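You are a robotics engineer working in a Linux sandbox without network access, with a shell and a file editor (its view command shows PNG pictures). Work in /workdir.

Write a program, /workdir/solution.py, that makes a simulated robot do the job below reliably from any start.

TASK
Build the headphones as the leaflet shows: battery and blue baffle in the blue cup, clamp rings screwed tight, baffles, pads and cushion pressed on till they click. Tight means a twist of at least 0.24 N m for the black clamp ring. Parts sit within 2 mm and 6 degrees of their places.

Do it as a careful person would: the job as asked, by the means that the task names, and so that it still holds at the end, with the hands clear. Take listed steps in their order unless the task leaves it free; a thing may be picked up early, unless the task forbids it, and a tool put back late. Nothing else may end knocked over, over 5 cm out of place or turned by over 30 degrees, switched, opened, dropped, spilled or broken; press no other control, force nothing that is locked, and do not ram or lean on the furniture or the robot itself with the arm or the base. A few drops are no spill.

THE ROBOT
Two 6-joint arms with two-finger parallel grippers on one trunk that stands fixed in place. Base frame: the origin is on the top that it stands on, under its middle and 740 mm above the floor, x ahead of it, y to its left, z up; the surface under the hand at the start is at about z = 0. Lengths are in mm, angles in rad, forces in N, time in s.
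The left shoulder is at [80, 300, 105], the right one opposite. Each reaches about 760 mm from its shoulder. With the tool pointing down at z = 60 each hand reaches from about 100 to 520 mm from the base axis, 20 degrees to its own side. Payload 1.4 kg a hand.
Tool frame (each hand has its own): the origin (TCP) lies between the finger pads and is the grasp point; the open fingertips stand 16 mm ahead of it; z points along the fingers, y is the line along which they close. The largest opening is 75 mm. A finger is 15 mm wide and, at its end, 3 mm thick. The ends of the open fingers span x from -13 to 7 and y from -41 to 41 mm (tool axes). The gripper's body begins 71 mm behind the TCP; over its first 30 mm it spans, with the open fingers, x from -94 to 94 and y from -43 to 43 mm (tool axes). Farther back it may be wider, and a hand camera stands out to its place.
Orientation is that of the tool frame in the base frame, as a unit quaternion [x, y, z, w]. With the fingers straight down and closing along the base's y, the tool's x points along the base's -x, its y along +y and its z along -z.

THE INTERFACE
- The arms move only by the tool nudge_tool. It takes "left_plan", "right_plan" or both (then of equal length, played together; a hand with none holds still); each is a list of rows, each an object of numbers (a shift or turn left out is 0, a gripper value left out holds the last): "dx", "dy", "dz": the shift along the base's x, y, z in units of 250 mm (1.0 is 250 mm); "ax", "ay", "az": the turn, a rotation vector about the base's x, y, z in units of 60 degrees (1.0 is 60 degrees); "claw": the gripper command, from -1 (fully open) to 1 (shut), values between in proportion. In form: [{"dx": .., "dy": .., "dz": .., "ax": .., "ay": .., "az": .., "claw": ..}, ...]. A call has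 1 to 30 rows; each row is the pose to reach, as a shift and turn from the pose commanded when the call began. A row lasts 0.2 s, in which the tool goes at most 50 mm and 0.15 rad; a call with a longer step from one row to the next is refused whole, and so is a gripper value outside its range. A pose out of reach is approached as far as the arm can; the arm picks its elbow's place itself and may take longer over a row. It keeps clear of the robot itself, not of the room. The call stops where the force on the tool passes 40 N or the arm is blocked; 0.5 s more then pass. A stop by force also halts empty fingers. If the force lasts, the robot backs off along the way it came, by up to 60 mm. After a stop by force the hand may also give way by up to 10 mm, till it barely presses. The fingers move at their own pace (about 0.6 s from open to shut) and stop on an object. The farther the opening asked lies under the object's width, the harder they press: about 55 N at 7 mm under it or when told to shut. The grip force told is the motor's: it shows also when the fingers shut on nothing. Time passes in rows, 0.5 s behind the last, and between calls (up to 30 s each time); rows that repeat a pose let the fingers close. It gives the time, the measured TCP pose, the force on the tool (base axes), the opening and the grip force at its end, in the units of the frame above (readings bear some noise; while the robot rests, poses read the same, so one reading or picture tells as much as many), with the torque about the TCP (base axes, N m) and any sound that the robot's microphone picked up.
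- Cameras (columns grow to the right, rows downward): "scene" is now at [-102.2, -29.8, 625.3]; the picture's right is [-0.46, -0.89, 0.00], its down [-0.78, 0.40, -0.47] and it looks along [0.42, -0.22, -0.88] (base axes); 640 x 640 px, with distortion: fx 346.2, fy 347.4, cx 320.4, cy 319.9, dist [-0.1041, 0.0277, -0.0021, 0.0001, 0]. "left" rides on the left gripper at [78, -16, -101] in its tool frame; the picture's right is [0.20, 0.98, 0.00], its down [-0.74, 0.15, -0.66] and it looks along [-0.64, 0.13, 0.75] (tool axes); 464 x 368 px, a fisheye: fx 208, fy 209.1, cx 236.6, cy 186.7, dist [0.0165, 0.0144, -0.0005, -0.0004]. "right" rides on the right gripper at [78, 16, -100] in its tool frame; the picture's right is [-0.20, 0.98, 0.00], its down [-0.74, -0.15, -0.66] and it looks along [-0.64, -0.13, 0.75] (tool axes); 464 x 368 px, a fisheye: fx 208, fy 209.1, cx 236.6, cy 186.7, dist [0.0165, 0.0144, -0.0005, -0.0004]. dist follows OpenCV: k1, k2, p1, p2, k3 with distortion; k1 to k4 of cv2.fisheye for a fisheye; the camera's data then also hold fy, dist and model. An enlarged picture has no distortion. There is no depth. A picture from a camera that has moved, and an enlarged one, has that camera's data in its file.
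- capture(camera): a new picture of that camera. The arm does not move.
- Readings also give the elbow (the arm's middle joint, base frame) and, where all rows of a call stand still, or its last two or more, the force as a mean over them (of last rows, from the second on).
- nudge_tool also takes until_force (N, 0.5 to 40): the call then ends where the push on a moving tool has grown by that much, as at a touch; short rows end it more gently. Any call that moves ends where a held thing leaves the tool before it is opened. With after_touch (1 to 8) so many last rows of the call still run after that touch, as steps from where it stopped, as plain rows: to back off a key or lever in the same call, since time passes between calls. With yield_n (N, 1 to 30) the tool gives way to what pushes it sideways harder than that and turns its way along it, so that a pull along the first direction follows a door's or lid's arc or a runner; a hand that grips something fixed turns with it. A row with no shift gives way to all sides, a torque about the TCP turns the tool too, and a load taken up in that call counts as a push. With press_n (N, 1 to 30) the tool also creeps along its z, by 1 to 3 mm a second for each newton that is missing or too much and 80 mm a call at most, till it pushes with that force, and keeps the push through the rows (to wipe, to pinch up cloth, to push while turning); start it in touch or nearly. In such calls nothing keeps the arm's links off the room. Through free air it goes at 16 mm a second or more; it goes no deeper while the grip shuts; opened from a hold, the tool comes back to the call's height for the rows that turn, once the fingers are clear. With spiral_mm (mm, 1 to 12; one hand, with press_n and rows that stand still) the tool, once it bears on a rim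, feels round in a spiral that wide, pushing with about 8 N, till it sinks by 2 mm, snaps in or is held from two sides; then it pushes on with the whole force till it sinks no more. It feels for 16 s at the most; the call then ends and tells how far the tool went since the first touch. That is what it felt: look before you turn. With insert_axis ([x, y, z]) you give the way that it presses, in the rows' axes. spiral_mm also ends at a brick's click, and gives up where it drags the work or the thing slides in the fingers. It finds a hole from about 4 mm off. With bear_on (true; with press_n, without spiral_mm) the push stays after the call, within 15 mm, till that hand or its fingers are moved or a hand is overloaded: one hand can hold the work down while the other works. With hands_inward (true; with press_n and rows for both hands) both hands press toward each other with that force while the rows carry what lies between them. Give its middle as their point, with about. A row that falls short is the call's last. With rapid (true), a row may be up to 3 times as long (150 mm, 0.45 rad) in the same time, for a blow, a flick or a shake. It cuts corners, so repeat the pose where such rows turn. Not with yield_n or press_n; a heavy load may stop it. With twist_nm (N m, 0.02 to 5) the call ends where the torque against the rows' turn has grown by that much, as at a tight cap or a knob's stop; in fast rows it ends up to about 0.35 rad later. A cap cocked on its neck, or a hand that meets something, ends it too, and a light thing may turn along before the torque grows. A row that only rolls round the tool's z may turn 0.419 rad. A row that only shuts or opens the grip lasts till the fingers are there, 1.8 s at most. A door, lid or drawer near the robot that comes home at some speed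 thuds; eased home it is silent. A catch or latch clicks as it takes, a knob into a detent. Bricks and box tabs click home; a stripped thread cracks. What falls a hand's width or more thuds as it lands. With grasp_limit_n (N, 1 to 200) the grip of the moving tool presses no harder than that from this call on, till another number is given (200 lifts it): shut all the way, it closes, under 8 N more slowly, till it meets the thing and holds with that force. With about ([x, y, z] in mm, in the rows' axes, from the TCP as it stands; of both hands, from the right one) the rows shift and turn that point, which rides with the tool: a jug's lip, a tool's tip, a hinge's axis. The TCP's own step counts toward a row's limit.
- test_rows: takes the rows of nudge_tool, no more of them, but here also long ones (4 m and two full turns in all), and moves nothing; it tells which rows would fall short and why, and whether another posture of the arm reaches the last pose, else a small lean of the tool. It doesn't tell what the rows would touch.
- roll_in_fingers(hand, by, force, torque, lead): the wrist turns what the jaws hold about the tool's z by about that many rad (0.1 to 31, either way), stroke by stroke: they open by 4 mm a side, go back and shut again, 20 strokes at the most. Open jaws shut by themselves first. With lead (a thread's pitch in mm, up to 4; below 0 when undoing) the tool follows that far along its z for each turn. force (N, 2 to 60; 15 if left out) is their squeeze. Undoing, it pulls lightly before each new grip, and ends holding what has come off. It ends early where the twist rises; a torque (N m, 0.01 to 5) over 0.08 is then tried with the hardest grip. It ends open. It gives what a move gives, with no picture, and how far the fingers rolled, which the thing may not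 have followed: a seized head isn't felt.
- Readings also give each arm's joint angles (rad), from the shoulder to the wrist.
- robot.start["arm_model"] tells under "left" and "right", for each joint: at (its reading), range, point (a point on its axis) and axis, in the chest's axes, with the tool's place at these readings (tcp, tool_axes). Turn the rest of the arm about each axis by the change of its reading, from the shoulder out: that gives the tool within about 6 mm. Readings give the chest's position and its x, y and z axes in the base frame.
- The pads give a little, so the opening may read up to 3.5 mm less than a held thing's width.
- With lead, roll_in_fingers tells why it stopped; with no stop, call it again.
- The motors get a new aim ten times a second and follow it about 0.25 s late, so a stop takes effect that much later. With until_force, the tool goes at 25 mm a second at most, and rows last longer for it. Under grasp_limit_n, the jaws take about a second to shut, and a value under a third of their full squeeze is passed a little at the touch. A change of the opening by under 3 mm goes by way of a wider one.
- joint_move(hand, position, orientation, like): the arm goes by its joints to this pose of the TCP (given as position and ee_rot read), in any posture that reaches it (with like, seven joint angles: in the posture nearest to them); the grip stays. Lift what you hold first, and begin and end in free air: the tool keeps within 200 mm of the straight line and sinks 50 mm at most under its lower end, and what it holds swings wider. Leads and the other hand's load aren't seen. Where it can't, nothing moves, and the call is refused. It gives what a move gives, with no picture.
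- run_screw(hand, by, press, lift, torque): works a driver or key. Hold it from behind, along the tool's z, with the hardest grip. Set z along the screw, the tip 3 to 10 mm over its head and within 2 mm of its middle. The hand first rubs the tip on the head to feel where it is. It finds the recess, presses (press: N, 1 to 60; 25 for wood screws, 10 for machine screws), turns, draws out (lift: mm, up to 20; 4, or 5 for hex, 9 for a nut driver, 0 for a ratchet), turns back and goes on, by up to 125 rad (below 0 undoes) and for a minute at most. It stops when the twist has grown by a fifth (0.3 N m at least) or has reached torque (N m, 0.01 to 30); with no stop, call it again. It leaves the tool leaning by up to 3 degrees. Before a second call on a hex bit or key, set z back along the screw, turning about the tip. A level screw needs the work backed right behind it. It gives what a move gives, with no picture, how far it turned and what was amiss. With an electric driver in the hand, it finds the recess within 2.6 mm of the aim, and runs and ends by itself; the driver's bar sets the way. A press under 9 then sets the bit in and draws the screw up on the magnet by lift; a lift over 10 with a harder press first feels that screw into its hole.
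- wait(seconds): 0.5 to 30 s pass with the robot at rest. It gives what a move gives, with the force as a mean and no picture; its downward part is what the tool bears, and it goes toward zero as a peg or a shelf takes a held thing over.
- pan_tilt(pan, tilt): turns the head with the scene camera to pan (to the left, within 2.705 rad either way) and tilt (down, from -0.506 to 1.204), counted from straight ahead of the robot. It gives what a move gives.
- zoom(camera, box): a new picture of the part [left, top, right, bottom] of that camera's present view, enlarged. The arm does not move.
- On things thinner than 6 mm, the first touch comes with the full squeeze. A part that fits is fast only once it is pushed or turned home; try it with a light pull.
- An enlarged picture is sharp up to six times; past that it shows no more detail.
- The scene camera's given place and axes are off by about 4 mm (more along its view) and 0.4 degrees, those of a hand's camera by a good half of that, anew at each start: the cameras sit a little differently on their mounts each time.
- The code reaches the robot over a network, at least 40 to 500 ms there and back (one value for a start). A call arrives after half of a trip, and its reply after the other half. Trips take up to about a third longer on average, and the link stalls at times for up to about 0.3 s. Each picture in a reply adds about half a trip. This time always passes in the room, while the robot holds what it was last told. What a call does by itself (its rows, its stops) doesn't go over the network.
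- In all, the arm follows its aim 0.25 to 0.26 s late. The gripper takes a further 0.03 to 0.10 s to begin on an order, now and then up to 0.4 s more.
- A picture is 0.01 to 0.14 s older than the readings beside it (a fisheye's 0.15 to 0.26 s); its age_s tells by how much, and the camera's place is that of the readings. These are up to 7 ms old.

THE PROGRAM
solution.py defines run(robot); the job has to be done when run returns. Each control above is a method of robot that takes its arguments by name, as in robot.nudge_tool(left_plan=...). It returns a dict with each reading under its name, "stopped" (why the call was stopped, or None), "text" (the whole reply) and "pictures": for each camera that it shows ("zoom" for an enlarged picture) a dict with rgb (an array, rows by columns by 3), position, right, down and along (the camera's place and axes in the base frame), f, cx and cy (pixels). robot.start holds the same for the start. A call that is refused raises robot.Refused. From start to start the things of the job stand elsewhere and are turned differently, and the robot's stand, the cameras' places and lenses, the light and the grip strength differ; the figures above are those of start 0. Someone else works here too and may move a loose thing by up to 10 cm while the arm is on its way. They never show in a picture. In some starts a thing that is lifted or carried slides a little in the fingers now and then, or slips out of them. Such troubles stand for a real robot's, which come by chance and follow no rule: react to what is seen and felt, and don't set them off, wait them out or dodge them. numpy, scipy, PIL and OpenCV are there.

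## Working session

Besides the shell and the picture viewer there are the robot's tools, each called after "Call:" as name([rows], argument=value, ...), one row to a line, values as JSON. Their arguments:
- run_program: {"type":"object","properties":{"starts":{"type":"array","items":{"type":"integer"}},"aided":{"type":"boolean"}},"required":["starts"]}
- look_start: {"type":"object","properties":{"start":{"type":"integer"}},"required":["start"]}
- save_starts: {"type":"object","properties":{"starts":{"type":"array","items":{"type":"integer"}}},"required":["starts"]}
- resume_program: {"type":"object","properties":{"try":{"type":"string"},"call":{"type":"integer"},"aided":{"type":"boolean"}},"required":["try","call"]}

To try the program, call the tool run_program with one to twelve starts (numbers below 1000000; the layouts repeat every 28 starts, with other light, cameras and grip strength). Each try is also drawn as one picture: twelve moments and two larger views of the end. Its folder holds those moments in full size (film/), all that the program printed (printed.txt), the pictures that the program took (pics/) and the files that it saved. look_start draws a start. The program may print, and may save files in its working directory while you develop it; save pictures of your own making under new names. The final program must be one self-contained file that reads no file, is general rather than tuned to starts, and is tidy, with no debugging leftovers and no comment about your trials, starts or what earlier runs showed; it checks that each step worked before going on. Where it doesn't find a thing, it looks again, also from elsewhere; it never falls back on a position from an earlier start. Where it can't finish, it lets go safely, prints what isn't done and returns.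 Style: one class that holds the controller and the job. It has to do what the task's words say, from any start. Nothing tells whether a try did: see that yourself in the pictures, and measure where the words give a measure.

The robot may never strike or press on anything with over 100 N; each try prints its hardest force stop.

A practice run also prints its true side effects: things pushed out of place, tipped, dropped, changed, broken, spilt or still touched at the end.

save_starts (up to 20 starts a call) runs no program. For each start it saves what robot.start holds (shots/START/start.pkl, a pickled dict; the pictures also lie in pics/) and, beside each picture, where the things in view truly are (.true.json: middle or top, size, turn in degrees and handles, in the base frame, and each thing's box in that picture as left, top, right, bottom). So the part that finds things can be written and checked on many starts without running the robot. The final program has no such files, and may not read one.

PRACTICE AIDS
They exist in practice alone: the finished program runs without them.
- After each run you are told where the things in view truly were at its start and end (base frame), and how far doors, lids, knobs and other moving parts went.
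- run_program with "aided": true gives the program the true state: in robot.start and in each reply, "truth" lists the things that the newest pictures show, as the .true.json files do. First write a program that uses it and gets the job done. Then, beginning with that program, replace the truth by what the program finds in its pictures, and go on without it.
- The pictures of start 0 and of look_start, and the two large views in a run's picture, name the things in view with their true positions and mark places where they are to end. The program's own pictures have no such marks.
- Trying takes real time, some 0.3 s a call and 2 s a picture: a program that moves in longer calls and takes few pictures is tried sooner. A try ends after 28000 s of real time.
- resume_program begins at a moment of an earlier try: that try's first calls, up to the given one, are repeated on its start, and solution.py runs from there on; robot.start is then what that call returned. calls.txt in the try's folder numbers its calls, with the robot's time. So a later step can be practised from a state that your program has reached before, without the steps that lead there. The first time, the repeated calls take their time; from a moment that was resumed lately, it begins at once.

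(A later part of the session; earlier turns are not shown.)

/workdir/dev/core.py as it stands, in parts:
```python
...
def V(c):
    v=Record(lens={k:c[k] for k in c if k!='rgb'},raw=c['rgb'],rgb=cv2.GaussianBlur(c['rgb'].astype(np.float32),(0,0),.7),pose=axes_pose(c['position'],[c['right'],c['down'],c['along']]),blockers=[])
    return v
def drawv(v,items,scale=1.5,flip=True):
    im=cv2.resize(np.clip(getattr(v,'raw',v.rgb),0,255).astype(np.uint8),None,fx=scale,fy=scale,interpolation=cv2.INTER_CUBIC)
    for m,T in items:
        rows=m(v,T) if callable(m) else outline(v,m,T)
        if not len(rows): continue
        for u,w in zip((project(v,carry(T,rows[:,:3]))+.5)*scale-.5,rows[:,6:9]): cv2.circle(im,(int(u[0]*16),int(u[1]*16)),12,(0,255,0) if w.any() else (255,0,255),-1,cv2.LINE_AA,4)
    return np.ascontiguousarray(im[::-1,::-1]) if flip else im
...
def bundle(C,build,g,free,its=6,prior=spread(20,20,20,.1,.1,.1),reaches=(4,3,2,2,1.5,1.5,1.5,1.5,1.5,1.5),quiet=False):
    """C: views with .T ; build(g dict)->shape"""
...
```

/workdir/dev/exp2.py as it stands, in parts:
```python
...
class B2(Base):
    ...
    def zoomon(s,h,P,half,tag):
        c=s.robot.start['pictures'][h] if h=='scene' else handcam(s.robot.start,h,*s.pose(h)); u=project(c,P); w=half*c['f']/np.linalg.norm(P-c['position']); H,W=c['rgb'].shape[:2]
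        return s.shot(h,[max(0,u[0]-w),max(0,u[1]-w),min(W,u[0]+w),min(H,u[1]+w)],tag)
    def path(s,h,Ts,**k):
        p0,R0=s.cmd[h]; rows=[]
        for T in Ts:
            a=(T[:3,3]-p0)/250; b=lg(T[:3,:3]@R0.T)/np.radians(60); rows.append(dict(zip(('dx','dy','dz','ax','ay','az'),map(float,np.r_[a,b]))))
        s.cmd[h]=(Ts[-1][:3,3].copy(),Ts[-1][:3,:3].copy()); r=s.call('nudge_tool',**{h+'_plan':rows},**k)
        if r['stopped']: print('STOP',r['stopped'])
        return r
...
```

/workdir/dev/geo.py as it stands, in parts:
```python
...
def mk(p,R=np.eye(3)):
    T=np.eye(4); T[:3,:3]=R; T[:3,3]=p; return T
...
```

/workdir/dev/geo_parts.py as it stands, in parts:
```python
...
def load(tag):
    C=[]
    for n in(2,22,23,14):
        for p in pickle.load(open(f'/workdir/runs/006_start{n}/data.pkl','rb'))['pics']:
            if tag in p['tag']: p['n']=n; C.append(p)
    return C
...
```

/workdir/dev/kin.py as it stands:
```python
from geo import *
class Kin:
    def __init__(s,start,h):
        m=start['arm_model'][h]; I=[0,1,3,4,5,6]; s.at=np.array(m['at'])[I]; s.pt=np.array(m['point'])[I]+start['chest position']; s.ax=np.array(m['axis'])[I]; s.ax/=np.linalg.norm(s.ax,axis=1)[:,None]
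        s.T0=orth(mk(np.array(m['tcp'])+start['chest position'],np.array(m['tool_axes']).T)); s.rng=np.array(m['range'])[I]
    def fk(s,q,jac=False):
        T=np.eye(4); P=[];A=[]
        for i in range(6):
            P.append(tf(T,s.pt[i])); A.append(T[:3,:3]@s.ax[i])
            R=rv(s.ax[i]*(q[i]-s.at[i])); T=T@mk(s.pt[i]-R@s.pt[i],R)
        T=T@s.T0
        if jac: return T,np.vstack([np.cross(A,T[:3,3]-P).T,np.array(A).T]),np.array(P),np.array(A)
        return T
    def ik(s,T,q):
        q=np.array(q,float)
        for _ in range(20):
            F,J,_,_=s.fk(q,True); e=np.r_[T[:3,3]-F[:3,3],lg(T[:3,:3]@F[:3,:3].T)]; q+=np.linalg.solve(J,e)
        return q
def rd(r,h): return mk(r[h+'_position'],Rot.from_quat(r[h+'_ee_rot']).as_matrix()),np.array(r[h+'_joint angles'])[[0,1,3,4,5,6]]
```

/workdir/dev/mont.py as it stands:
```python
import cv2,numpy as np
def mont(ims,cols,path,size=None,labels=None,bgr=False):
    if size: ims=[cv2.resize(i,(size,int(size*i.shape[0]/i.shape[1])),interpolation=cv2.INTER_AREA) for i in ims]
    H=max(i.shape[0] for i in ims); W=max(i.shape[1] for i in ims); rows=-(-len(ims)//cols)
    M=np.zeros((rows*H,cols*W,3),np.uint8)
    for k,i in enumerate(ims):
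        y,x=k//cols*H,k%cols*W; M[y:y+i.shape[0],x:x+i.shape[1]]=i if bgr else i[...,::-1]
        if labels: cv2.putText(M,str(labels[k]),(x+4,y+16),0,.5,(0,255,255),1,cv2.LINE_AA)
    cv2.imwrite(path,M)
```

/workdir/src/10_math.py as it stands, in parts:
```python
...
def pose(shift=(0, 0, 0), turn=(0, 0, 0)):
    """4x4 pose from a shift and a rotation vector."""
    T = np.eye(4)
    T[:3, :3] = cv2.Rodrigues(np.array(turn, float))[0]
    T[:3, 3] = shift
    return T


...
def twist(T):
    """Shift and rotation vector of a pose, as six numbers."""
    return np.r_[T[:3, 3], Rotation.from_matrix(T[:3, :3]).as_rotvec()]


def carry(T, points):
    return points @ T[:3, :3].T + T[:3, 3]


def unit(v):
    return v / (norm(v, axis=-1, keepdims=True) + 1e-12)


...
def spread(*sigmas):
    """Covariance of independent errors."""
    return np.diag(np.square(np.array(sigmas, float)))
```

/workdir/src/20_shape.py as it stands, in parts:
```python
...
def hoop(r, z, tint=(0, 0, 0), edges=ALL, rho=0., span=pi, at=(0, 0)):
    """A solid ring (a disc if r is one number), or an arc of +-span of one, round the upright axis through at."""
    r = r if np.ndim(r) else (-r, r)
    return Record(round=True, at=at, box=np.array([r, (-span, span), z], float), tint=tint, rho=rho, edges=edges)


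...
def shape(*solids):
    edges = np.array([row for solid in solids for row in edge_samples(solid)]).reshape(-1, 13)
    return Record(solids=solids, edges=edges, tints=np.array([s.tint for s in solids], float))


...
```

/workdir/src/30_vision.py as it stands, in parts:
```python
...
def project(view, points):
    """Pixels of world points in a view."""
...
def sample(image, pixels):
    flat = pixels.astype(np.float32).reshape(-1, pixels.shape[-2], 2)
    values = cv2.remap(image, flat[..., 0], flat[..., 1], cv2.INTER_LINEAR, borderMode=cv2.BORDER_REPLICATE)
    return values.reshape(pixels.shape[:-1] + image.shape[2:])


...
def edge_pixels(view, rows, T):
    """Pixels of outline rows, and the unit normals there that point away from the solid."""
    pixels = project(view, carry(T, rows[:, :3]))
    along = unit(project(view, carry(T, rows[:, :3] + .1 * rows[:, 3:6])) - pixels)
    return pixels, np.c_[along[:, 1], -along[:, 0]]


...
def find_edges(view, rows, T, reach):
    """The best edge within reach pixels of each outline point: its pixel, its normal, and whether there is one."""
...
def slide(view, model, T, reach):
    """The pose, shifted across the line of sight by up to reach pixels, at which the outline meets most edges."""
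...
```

View /tmp/m.png

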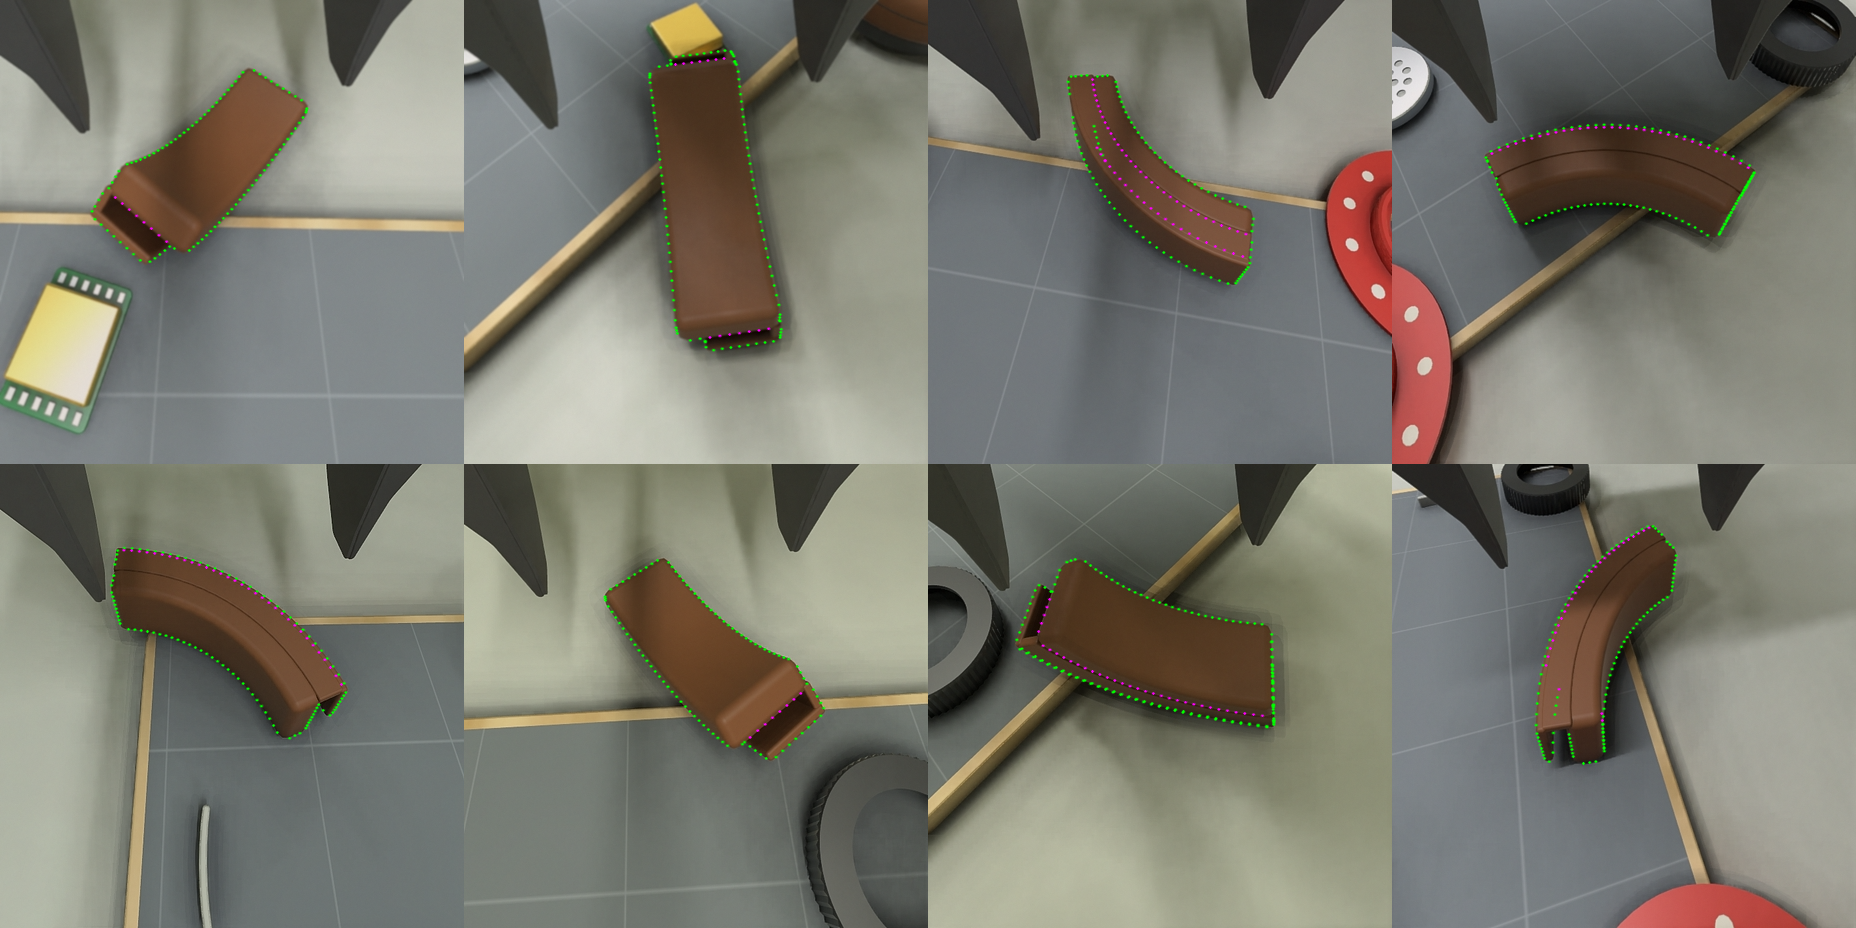

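```bash
cd /workdir/dev; cat > /tmp/a.py <<'E'
import sys,time; sys.path.insert(0,'/workdir/dev')
from core import *
BR=(1,0,-1); GO=(.5,.5,-1); WH=(.6,.6,.6); BK=(-.6,-.6,-.6); BL=(-1,0,1); RD=(1,-.5,-.5)
R=spread(20,20,20,.1,.1,1e-4); ims=[]
def old(name):
    C=[]
    for p in pickle.load(open(name+'.pkl','rb')):
        v=V(p); v.T=p['T']; v.tag=p['tag']; C.append(v)
    return C
def run(name,b,g,free,C=None,show=(1,)):
    C=C or old(name); m=b(g)
    for v in C: v.T=fit(v,m,v.T,R,(4,3,2)).pose
    print(name,end=': '); g=bundle(C,b,g,free,6,R,reaches=(3,2,2,1.5,1.5,1.5)); m=b(g)
    print('   ',' '.join('%.2f'%fit(v,m,v.T,R,(2,1.5)).score for v in C)); ims.extend(drawv(C[i],[(m,C[i].T)],1) for i in show)
run('felt',lambda g:shape(hoop(22,(0,g['h']),GO,rho=g['rho'])),dict(h=8,rho=1.5),['h'])
run('driver',lambda g:shape(hoop((g['ri'],20),(g['z0'],17),edges=OUTER,rho=.6),hoop(g['rg'],(8,g['zg']),GO,TOP),hoop(19.5,(7,9),edges=None),hoop(15,(0,7),edges=None),hoop((18.5,19.5),(10,g['zi']),edges=INNER_TOP)),dict(ri=18.5,z0=6.7,rg=18.5,zg=15,zi=17),['z0','zg','rg'])
run('grille',lambda g:shape(hoop(22.5,(0,g['h']))),dict(h=5.5),['h'])
run('ring',lambda g:shape(hoop((24,27),(0,g['h']),edges=OUTER),hoop((g['ri'],26),(g['h']-2,g['h']),edges=INNER_TOP)),dict(h=17.5,ri=18),['h','ri'])
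C=[v for v in old('baffle') if 'red' in v.tag]
run('baffle',lambda g:shape(hoop((19,40),(g['z0'],g['z1']),RD,OUTER),hoop((g['a'],g['b']),(3,11),RD,TOP),hoop((g['c'],21),(g['z2'],g['z3']),RD,(-1,0,0))),dict(z0=2,z1=4.1,a=20.5,b=23.45,c=18,z2=.9,z3=9.2),['z0','z1','a','b','c','z2','z3'],C)
C=old('cups'); 
def cup(g,t): return shape(hoop((g['a'],g['b']),(g['z']-.6,g['z']),t,TOP),hoop((37.1,44),(3,21.5),BK,None),hoop((40,41.9),(21,30),BK,None),hoop((41.2,41.9),(21,g['z1']),BK,OUTER_TOP),hoop((41.9,g['c']),(25,g['z1']),WH,None),hoop((42,g['d']),(14,g['z2']),WH,OUTER_TOP),hoop(38,(0,3),BK,None))
def isblue(v):
    c=sample(v.rgb,project(v,carry(v.T,np.array([[38.5,0,22.2],[0,38.5,22.2],[0,-38.5,22.2]])))).mean(0); return c[2]>c[0]
C=[v for v in C if isblue(v)]
run('cup',lambda g:cup(g,(-1.2,-.3,1.2)),dict(a=37,b=39.9,z=22.2,z1=31,c=43,d=46,z2=25.6),['a','b','z','d','z2'],C,show=(1,5,8))
mont(ims,4,'/tmp/m.png')
v=C[1]; cv2.imwrite('/tmp/m2.png',cv2.resize(v.raw[::-1,::-1][300:420,90:290,::-1],None,fx=5,fy=5,interpolation=cv2.INTER_CUBIC))
E
python3 /tmp/a.py
```

```text
felt: h=8.68(0.38) med 0.119
    0.98 0.98 0.96 1.00 0.98
driver: z0=7.88(0.07), zg=15.47(0.09), rg=18.52(0.04) med 0.27
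    0.79 0.89 0.87 0.86 0.38 0.51 0.88 0.52 0.80 0.91 0.82 0.88 0.86 0.85
grille: h=5.52(0.08) med 0.233
    0.74 0.90 0.76 0.75 0.86 0.96 0.86 0.88 0.77 0.49 0.96 0.88 0.76 0.70
ring: h=17.53(0.12), ri=18.01(0.01) med 0.201
    0.77 0.83 0.80 0.73 0.85 0.78 0.85 0.77 0.82 0.82 0.84 0.87 0.82 0.82
baffle: z0=4.34(0.50), z1=4.31(0.50), a=20.57(0.02), b=23.44(0.02), c=17.91(0.02), z2=1.59(0.08), z3=9.32(0.06) med 0.136
    0.88 0.88 0.93 0.92 0.93 0.94 0.93 0.91 0.93 0.95
cup: a=36.96(0.01), b=39.88(0.02), z=22.22(0.04), d=46.01(0.02), z2=25.54(0.05) med 0.109
    0.99 0.99 0.98 0.96 0.97 1.00 0.99 0.93 1.00 0.99 0.98 0.92 0.96
```

View /tmp/m.png

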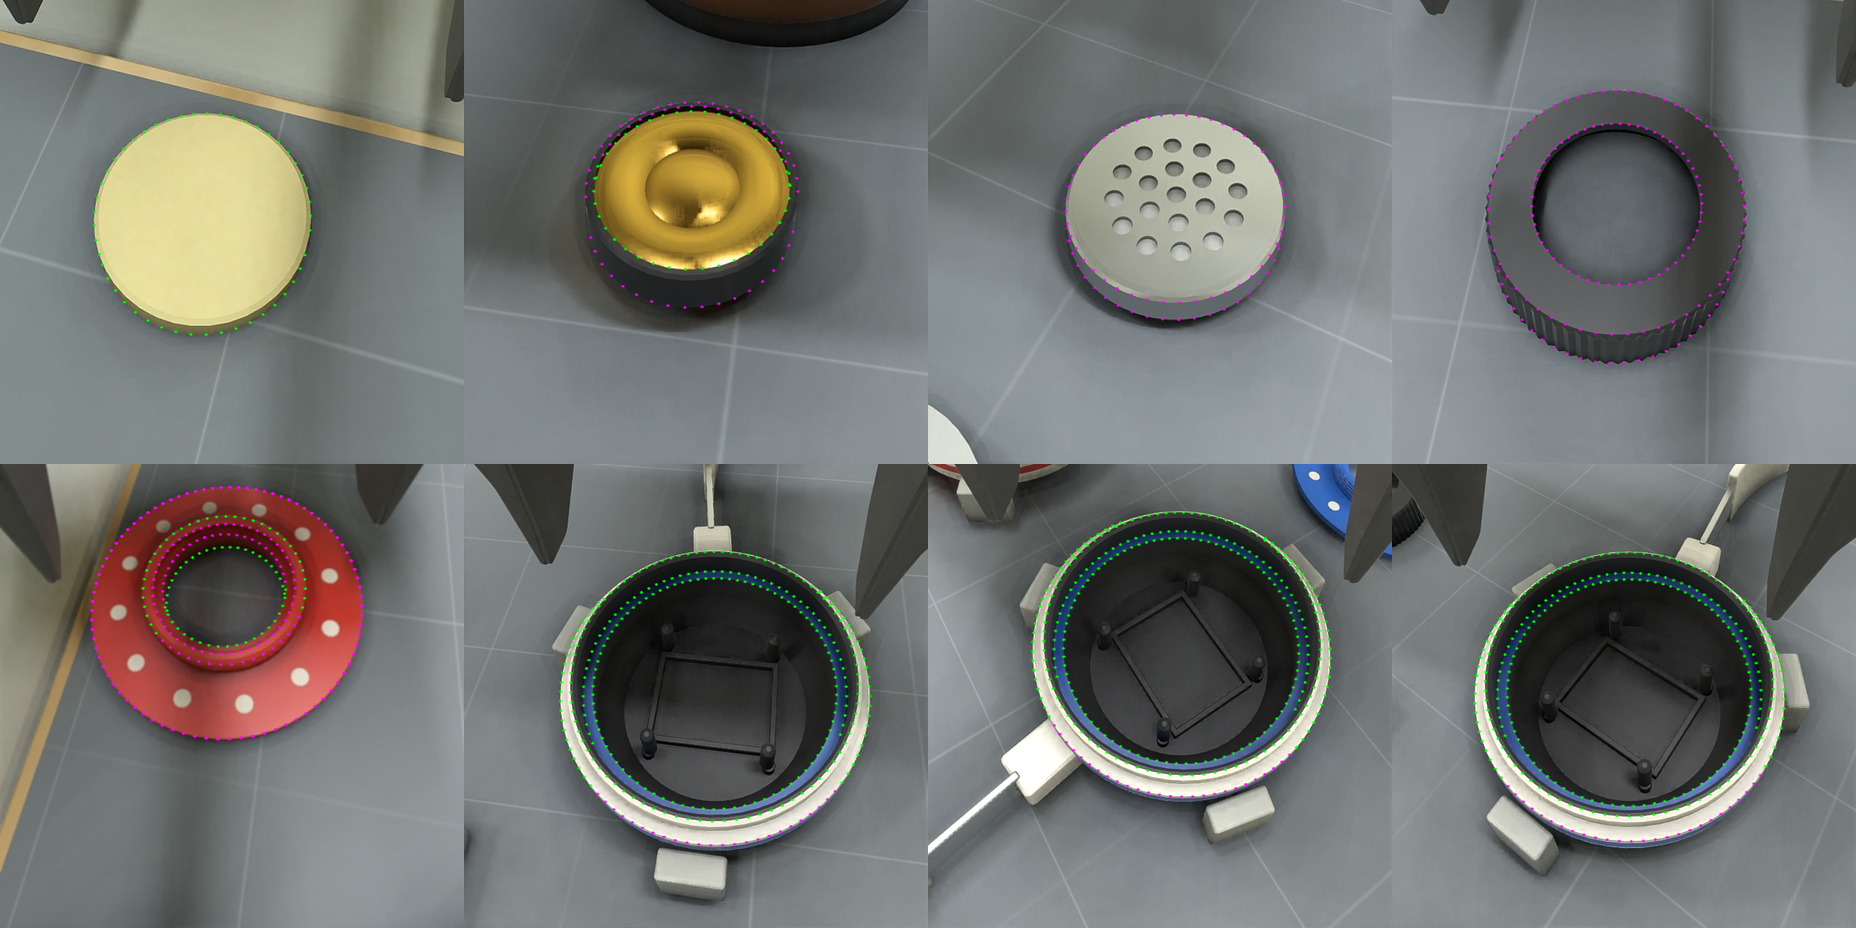

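View /tmp/m2.png

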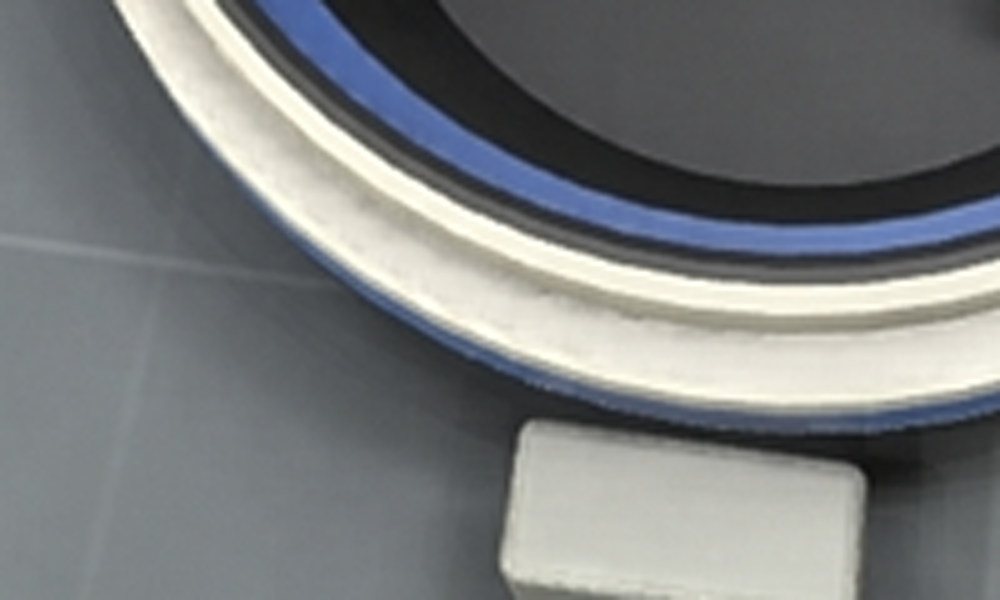

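```bash
cd /workdir/dev
cat > /tmp/a.py <<'E'
import sys,time; sys.path.insert(0,'/workdir/dev')
from core import *
from scipy.optimize import least_squares
def tool(r,h): 
    T=pose(r[h+'_position']); T[:3,:3]=Rotation.from_quat(r[h+'_ee_rot']).as_matrix(); return T
def rows(g,w):
    poly=np.array([[g[0],g[1],-1],[g[2],g[3],g[4]],[g[2],0,g[4]],[g[5],0,g[6]],[g[7],0,3]]); out=[]
    for s in(1,-1):
        P=(poly+[0,w/2,0])*[1,s,1]
        for a,b,n in zip(P[:-1],P[1:],(14,3,8,12)):
            t=(np.arange(n)[:,None]+1)/(n+1); out.append(np.c_[a+t*(b-a),np.tile(unit(b-a)*s*SG,(n,1)),np.full((n,3),-.58)])
    return np.vstack(out)
SG=1
P=pickle.load(open('../runs/006_start7/data.pkl','rb'))['pics']; C=[]
for p in P:
    if p['tag']=='tips' and p['read'][p['cam']+'_grip_width']>30:
        v=V(p); v.h=p['cam']; v.pose=inv(tool(p['read'],v.h))@v.pose; v.w=round(p['read'][v.h+'_grip_width']/18.75)*18.75; C.append(v)
g=np.array([7,5,5,1.5,16,-4,16,-14.])
u,n=edge_pixels(C[0],rows(g,75),np.eye(4)); print(u[5],n[5],u[42],n[42])
if n[5,0]*(u[5,0]-232)<0: SG=-1
M={}
for h in('left','right'):
    v=[v for v in C if v.h==h][1]; m=lambda v,T:rows(g,v.w); M[h]=twist(slide(v,m,np.eye(4),20))[:3]
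print(M); x=np.r_[g,M['left'],M['right']]
Tm=lambda x,v:pose(x[8:11] if v.h=='left' else x[11:14])
for reach in(8,6,4,3,2,2,1.5):
    D=[find_edges(v,rows(x,v.w),Tm(x,v),reach) for v in C]
    f=lambda y:np.concatenate([(dot(project(v,carry(Tm(y,v),rows(y,v.w)[:,:3]))-U,N))[ok] for v,(U,N,ok) in zip(C,D)]+[y[8:]/10,(y[:8]-g)/[10,10,1,10,.3,10,1,10]])
    r=least_squares(f,x,loss='cauchy',f_scale=reach/4); x=r.x
print(x,np.median(abs(r.fun)))
ims=[drawv(v,[(lambda v,T:rows(x,v.w),Tm(x,v))],2)[350:700] for v in C[::3]]
mont(ims,1,'/tmp/m.png')
O={'left':[],'right':[]}
for n in range(28):
    s=pickle.load(open(f'../shots/{n}/start.pkl','rb'))
    for h in O:
        v=V(s['pictures'][h]); v.pose=inv(tool(s,h))@v.pose; m=lambda v,T:rows(x,75)
        f=fit(v,m,slide(v,m,np.eye(4),10),spread(5,5,5,1e-4,1e-4,1e-4),(3,2,1.5,1.5),mean=np.eye(4)); O[h].append(np.r_[f.pose[:3,3],f.score])
for h in O:
    o=np.array(O[h]); print(h,'s7',o[7]); o=o[o[:,3]>.75]; print(len(o),o.mean(0),o.std(0))
E
python3 /tmp/a.py
```

```text
[372.15 222.28] [-0.76  0.65] [ 70.96 170.49] [0.66 0.75]
{'left': array([ 1.84, -2.41,  1.66]), 'right': array([-0.85,  1.85, -0.32])}
[  5.     6.01   5.05   2.88  16.    -5.75  16.03 -17.4    0.75  -1.4    2.13  -0.25   1.75  -1.52] 0.3170728766179416
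left s7 [ 1.36 -1.76  2.06  0.86]
23 [ 0.89 -0.71 -0.68  0.9 ] [1.85 1.33 2.96 0.08]
right s7 [ 0.27  1.   -1.6   0.92]
25 [ 0.94 -0.07 -0.42  0.94] [2.19 1.53 2.19 0.06]
```

View /tmp/m.png

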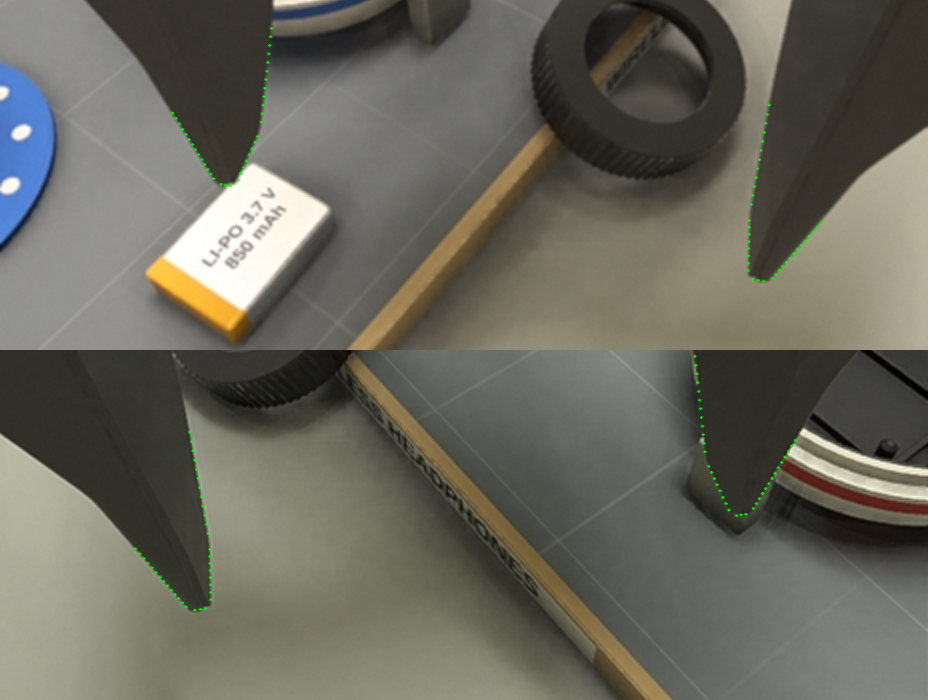

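```bash
cd /workdir/dev; cat > /tmp/a.py <<'E'
import sys; sys.path.insert(0,'/workdir/dev')
from kin import *
import matplotlib; matplotlib.use('Agg'); import matplotlib.pyplot as plt
fig,ax=plt.subplots(2,6,figsize=(18,7))
for run,col in zip(('006_start2','006_start22','006_start23','007_start4'),'rgbk'):
    D=pickle.load(open(f'../runs/{run}/data.pkl','rb'))
    for i,h in enumerate(('left','right')):
        K=Kin(D['start'],h); prev=K.ik(*rd(D['start'],h)); X=[]
        for l in D['log']:
            if l['name']!='nudge_tool' or h+'_plan' not in l['k'] or l['r']['stopped'] or l.get('mode') in('press','uf','pn','up','dither'): continue
            T,q=rd(l['r'],h); qc=K.ik(mk(*l['cmd'][h]),q); X.append(np.r_[q-prev,qc-q,q]); prev=q
        X=np.array(X)
        if len(X):
            for j in range(6): ax[i,j].plot(np.arcsinh(X[:,j]*100),X[:,6+j]*1000,col+'.',ms=4); ax[i,j].set_ylim(-25,25); ax[i,j].grid(True)
plt.tight_layout(); plt.savefig('/tmp/m.png',dpi=80)
for n in (0,5,9):
    s=pickle.load(open(f'../shots/{n}/start.pkl','rb')); print(s['chest position'],s['arm_model']['left']['point'][:2])
E
python3 /tmp/a.py
```

```text
Traceback (most recent call last):
  File "/tmp/a.py", line 3, in <module>
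    import matplotlib; matplotlib.use('Agg'); import matplotlib.pyplot as plt
    ^^^^^^^^^^^^^^^^^
ModuleNotFoundError: No module named 'matplotlib'
```

View /tmp/m.png

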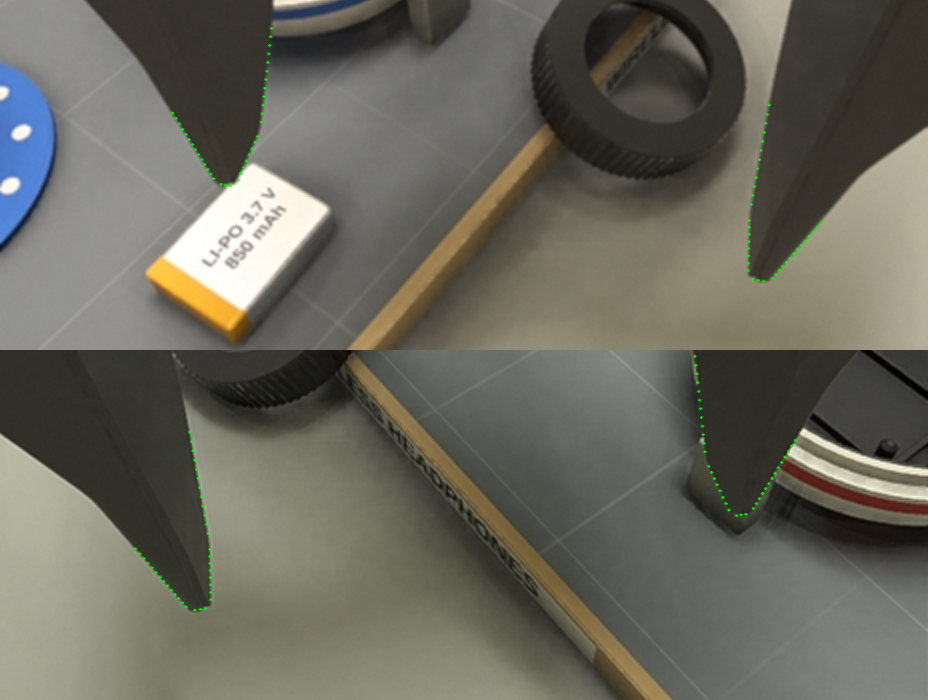

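```bash
cd /workdir/dev; cat > /tmp/a.py <<'E'
import sys; sys.path.insert(0,'/workdir/dev')
from kin import *
for run in ('006_start2','006_start22','006_start23','007_start4'):
    D=pickle.load(open(f'../runs/{run}/data.pkl','rb'))
    for i,h in enumerate(('left','right')):
        K=Kin(D['start'],h); prev=K.ik(*rd(D['start'],h)); X=[]
        for l in D['log']:
            if l['name']!='nudge_tool' or h+'_plan' not in l['k'] or l['r']['stopped'] or l.get('mode') in('press','uf','pn','up','dither'): continue
            T,q=rd(l['r'],h); qc=K.ik(mk(*l['cmd'][h]),q); X.append(np.r_[q-prev,qc-q,q]); prev=q
        X=np.array(X)
        if len(X)>10: print(run,h,' | '.join(' '.join('%5.1f±%.1f'%(np.median(e),1.5*np.median(abs(e-np.median(e)))) for e in (1000*X[X[:,j]*s>.02,6+j] for s in(1,-1))) for j in range(6)))
for n in (0,5,9):
    s=pickle.load(open(f'../shots/{n}/start.pkl','rb')); print(s['chest position'],s['arm_model']['left']['point'][:2])
E
python3 /tmp/a.py 2>/dev/null
```

```text
006_start2 left   2.2±0.7  -3.9±1.5 |   7.3±3.7  -8.5±7.1 |   8.8±6.6  -5.7±4.2 |   2.9±2.9  -6.4±5.2 |   nan±nan   nan±nan |   2.7±0.8  -4.8±2.4
006_start2 right   4.2±1.5  -3.5±3.4 |   7.3±2.7 -12.1±3.0 |   7.4±1.8  -7.3±3.3 |   4.1±4.1  -4.4±3.2 |   nan±nan   nan±nan |   5.4±2.9  -4.8±3.1
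006_start22 left   3.1±1.3  -1.2±1.7 |   7.5±3.7 -10.5±3.0 |   7.7±5.4  -8.3±3.2 |   2.6±1.8  -4.0±1.7 |   nan±nan   nan±nan |   5.1±0.9  -5.1±3.9
006_start22 right   1.5±1.7  -4.5±1.9 |   8.9±3.6  -9.3±3.7 |   5.9±3.5  -6.6±4.5 |   5.6±3.0  -6.7±3.3 |   nan±nan   nan±nan |   4.2±2.3  -6.5±2.9
006_start23 left   5.6±1.7  -2.0±2.8 |   6.1±3.2  -8.8±3.6 |   5.3±6.6  -7.2±3.9 |   4.8±4.4  -4.9±5.1 |  -9.1±0.0   nan±nan |   3.5±2.0  -2.7±3.4
006_start23 right   5.6±3.1  -5.4±1.3 |   7.0±3.3  -6.4±8.5 |   4.8±6.1  -5.2±2.9 |   2.8±3.2  -4.3±4.8 |   nan±nan  11.8±0.0 |   7.7±1.6  -5.3±2.5
007_start4 left   2.2±5.2  -3.6±0.0 |  12.3±0.6 -15.6±0.0 |   5.3±4.1  -4.3±12.0 |   1.0±6.0  -4.1±0.7 |   nan±nan   nan±nan |   2.5±8.8  -8.4±0.0
[0.2, -0.0, 105.1] [[60.0, 300.0, -40.9], [80.0, 299.8, 0.0]]
[-0.0, 0.2, 105.1] [[60.0, 300.0, -40.9], [80.0, 299.8, 0.0]]
[0.0, -0.1, 105.0] [[60.0, 300.0, -40.9], [80.0, 299.8, 0.0]]
```

```bash
cd /workdir; df -h . /tmp | tail -2; du -sh runs/*; ls runs/007_start7 runs/007_start7/pics | head -40; head -c 600 runs/007_start7/calls.txt; python3 - <<'E'
import json,numpy as np
for n in range(28):
    T={}
    for c in('scene','left','right'):
        for t in json.load(open(f'shots/{n}/pics/000_{c}.true.json'))['things']: T[(t['name'],tuple(t['centre']))]=t
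    F=[t for t in T.values() if 'frame' in t['name']]
    F=F[0]['centre'] if F else [0,0]
    print(n,[int(f) for f in F[:2]],len(T),' '.join('%s(%d,%d%s)'%(t['name'].split()[-1][:4],*t['centre'][:2],'/%d'%t['tilt'] if t['tilt'] else '') for t in T.values() if (t['tilt'] or not 170<min(np.hypot(t['centre'][0]-60,t['centre'][1]-s) for s in(300,-300))<470) and 'board' not in t['name']))
E
```

```text
/dev/vda        252G  1.9G   80G   3% /
/dev/vda        252G  1.9G   80G   3% /
12M	runs/003_start1
4.6M	runs/004_start2
45M	runs/005_start3
44M	runs/005_start4
38M	runs/006_start14
38M	runs/006_start2
6.2M	runs/006_start20
41M	runs/006_start22
42M	runs/006_start23
26M	runs/006_start7
6.6M	runs/007_start4
12M	runs/007_start7
runs/007_start7:
calls.txt
data.pkl
film
film.png
pics
printed.txt
solution.py

runs/007_start7/pics:
000_left.json
000_left.png
000_right.json
000_right.png
000_scene.json
000_scene.png
006_zoom.json
006_zoom.png
007_right.json
007_right.png
009_zoom.json
009_zoom.png
010_right.json
010_right.png
013_zoom.json
013_zoom.png
014_right.json
014_right.png
016_zoom.json
016_zoom.png
1 1.7 s nudge_tool
2 3.2 s nudge_tool
3 5.8 s nudge_tool
4 7.4 s nudge_tool
5 7.6 s zoom
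6 8.0 s capture
7 9.3 s nudge_tool
8 9.6 s zoom
9 10.0 s capture
10 13.1 s nudge_tool
11 13.4 s zoom
12 13.8 s capture
13 15.3 s nudge_tool
14 15.5 s zoom
0 [358, -235] 16 driv(178,72/40) disc(483,-510) driv(179,-602/43) baff(186,-273/17)
1 [0, 0] 16 batt(178,215) disc(126,67/21)
2 [358, 65] 16 disc(159,228) disc(59,-142) baff(171,39/12) ring(537,-204/13) pad(481,-348/10) cush(332,-354/91)
3 [358, -135] 16 modu(134,-433) disc(151,-280) ring(517,-503/23) cush(382,-540/16)
4 [358, 65] 16 disc(215,294) disc(127,-162) baff(169,112/12)
5 [308, 215] 16 driv(129,210/41) cush(492,-94/90)
6 [358, 15] 16 modu(176,-54/22) disc(129,-219) ring(140,164) ring(309,-388/27)
7 [358, -35] 16 disc(123,166) disc(188,-417/35) driv(554,-371) ring(182,19/22) ring(179,-202/20)
8 [358, -35] 16 disc(369,-449/21) pad(568,-365)
9 [358, 165] 16 batt(228,315) disc(178,214/22) driv(179,-138/41) baff(63,447)
10 [358, 165] 16 batt(228,315) disc(248,-240/30) baff(381,-249/13) ring(168,-157/15)
11 [358, -235] 16 disc(181,-322/25) driv(132,-171) ring(182,48/22) pad(457,-31) pad(365,-648/12) cush(540,-599/89)
12 [358, 65] 16 driv(173,179/10) disc(235,-341/28) baff(273,470/16) cush(553,-212)
13 [358, 65] 16 ring(158,208) baff(596,-258) ring(174,-131/17)
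14 [358, 65] 16 modu(188,-102/36) disc(210,-337/35) baff(95,161) pad(571,-273) cush(375,-352/90)
15 [358, -35] 16 driv(260,-448/30) ring(170,60/15) ring(145,-195) pad(555,-325/8)
16 [358, 165] 16 batt(228,315) baff(147,172) ring(357,-253/16) cush(539,-225/90)
17 [308, -285] 16 driv(108,-459) pad(282,-698/12) cush(480,-553/85)
18 [358, -235] 16 disc(178,-229/22) ring(437,-607) cush(499,-598)
19 [358, -235] 16 modu(142,-162) ring(134,-423)
20 [358, -35] 16 disc(360,-450/20)
21 [358, -135] 16 modu(136,-364) driv(174,66/10) driv(173,-518/10) baff(90,-165) ring(199,240) ring(560,-454) cush(329,-554/92)
22 [358, 65] 16 modu(177,201/26) driv(176,382/19) baff(156,73/9)
23 [358, -35] 16 modu(175,-174/20) disc(193,-380) ring(162,232)
24 [358, 65] 16 disc(6,-148) driv(540,-197) baff(130,177) baff(176,52/13) pad(367,-346/13) cush(226,-322)
25 [358, 165] 16 batt(228,315) disc(100,153) disc(378,-253/18) pad(431,-9) cush(569,-123)
26 [358, 165] 16 batt(228,315) driv(136,442) ring(180,542/20) ring(165,-49/14) cush(514,-245/97)
27 [358, 165] 16 batt(228,315) driv(199,213) driv(164,-187) baff(97,162) cush(513,-244/9)
```

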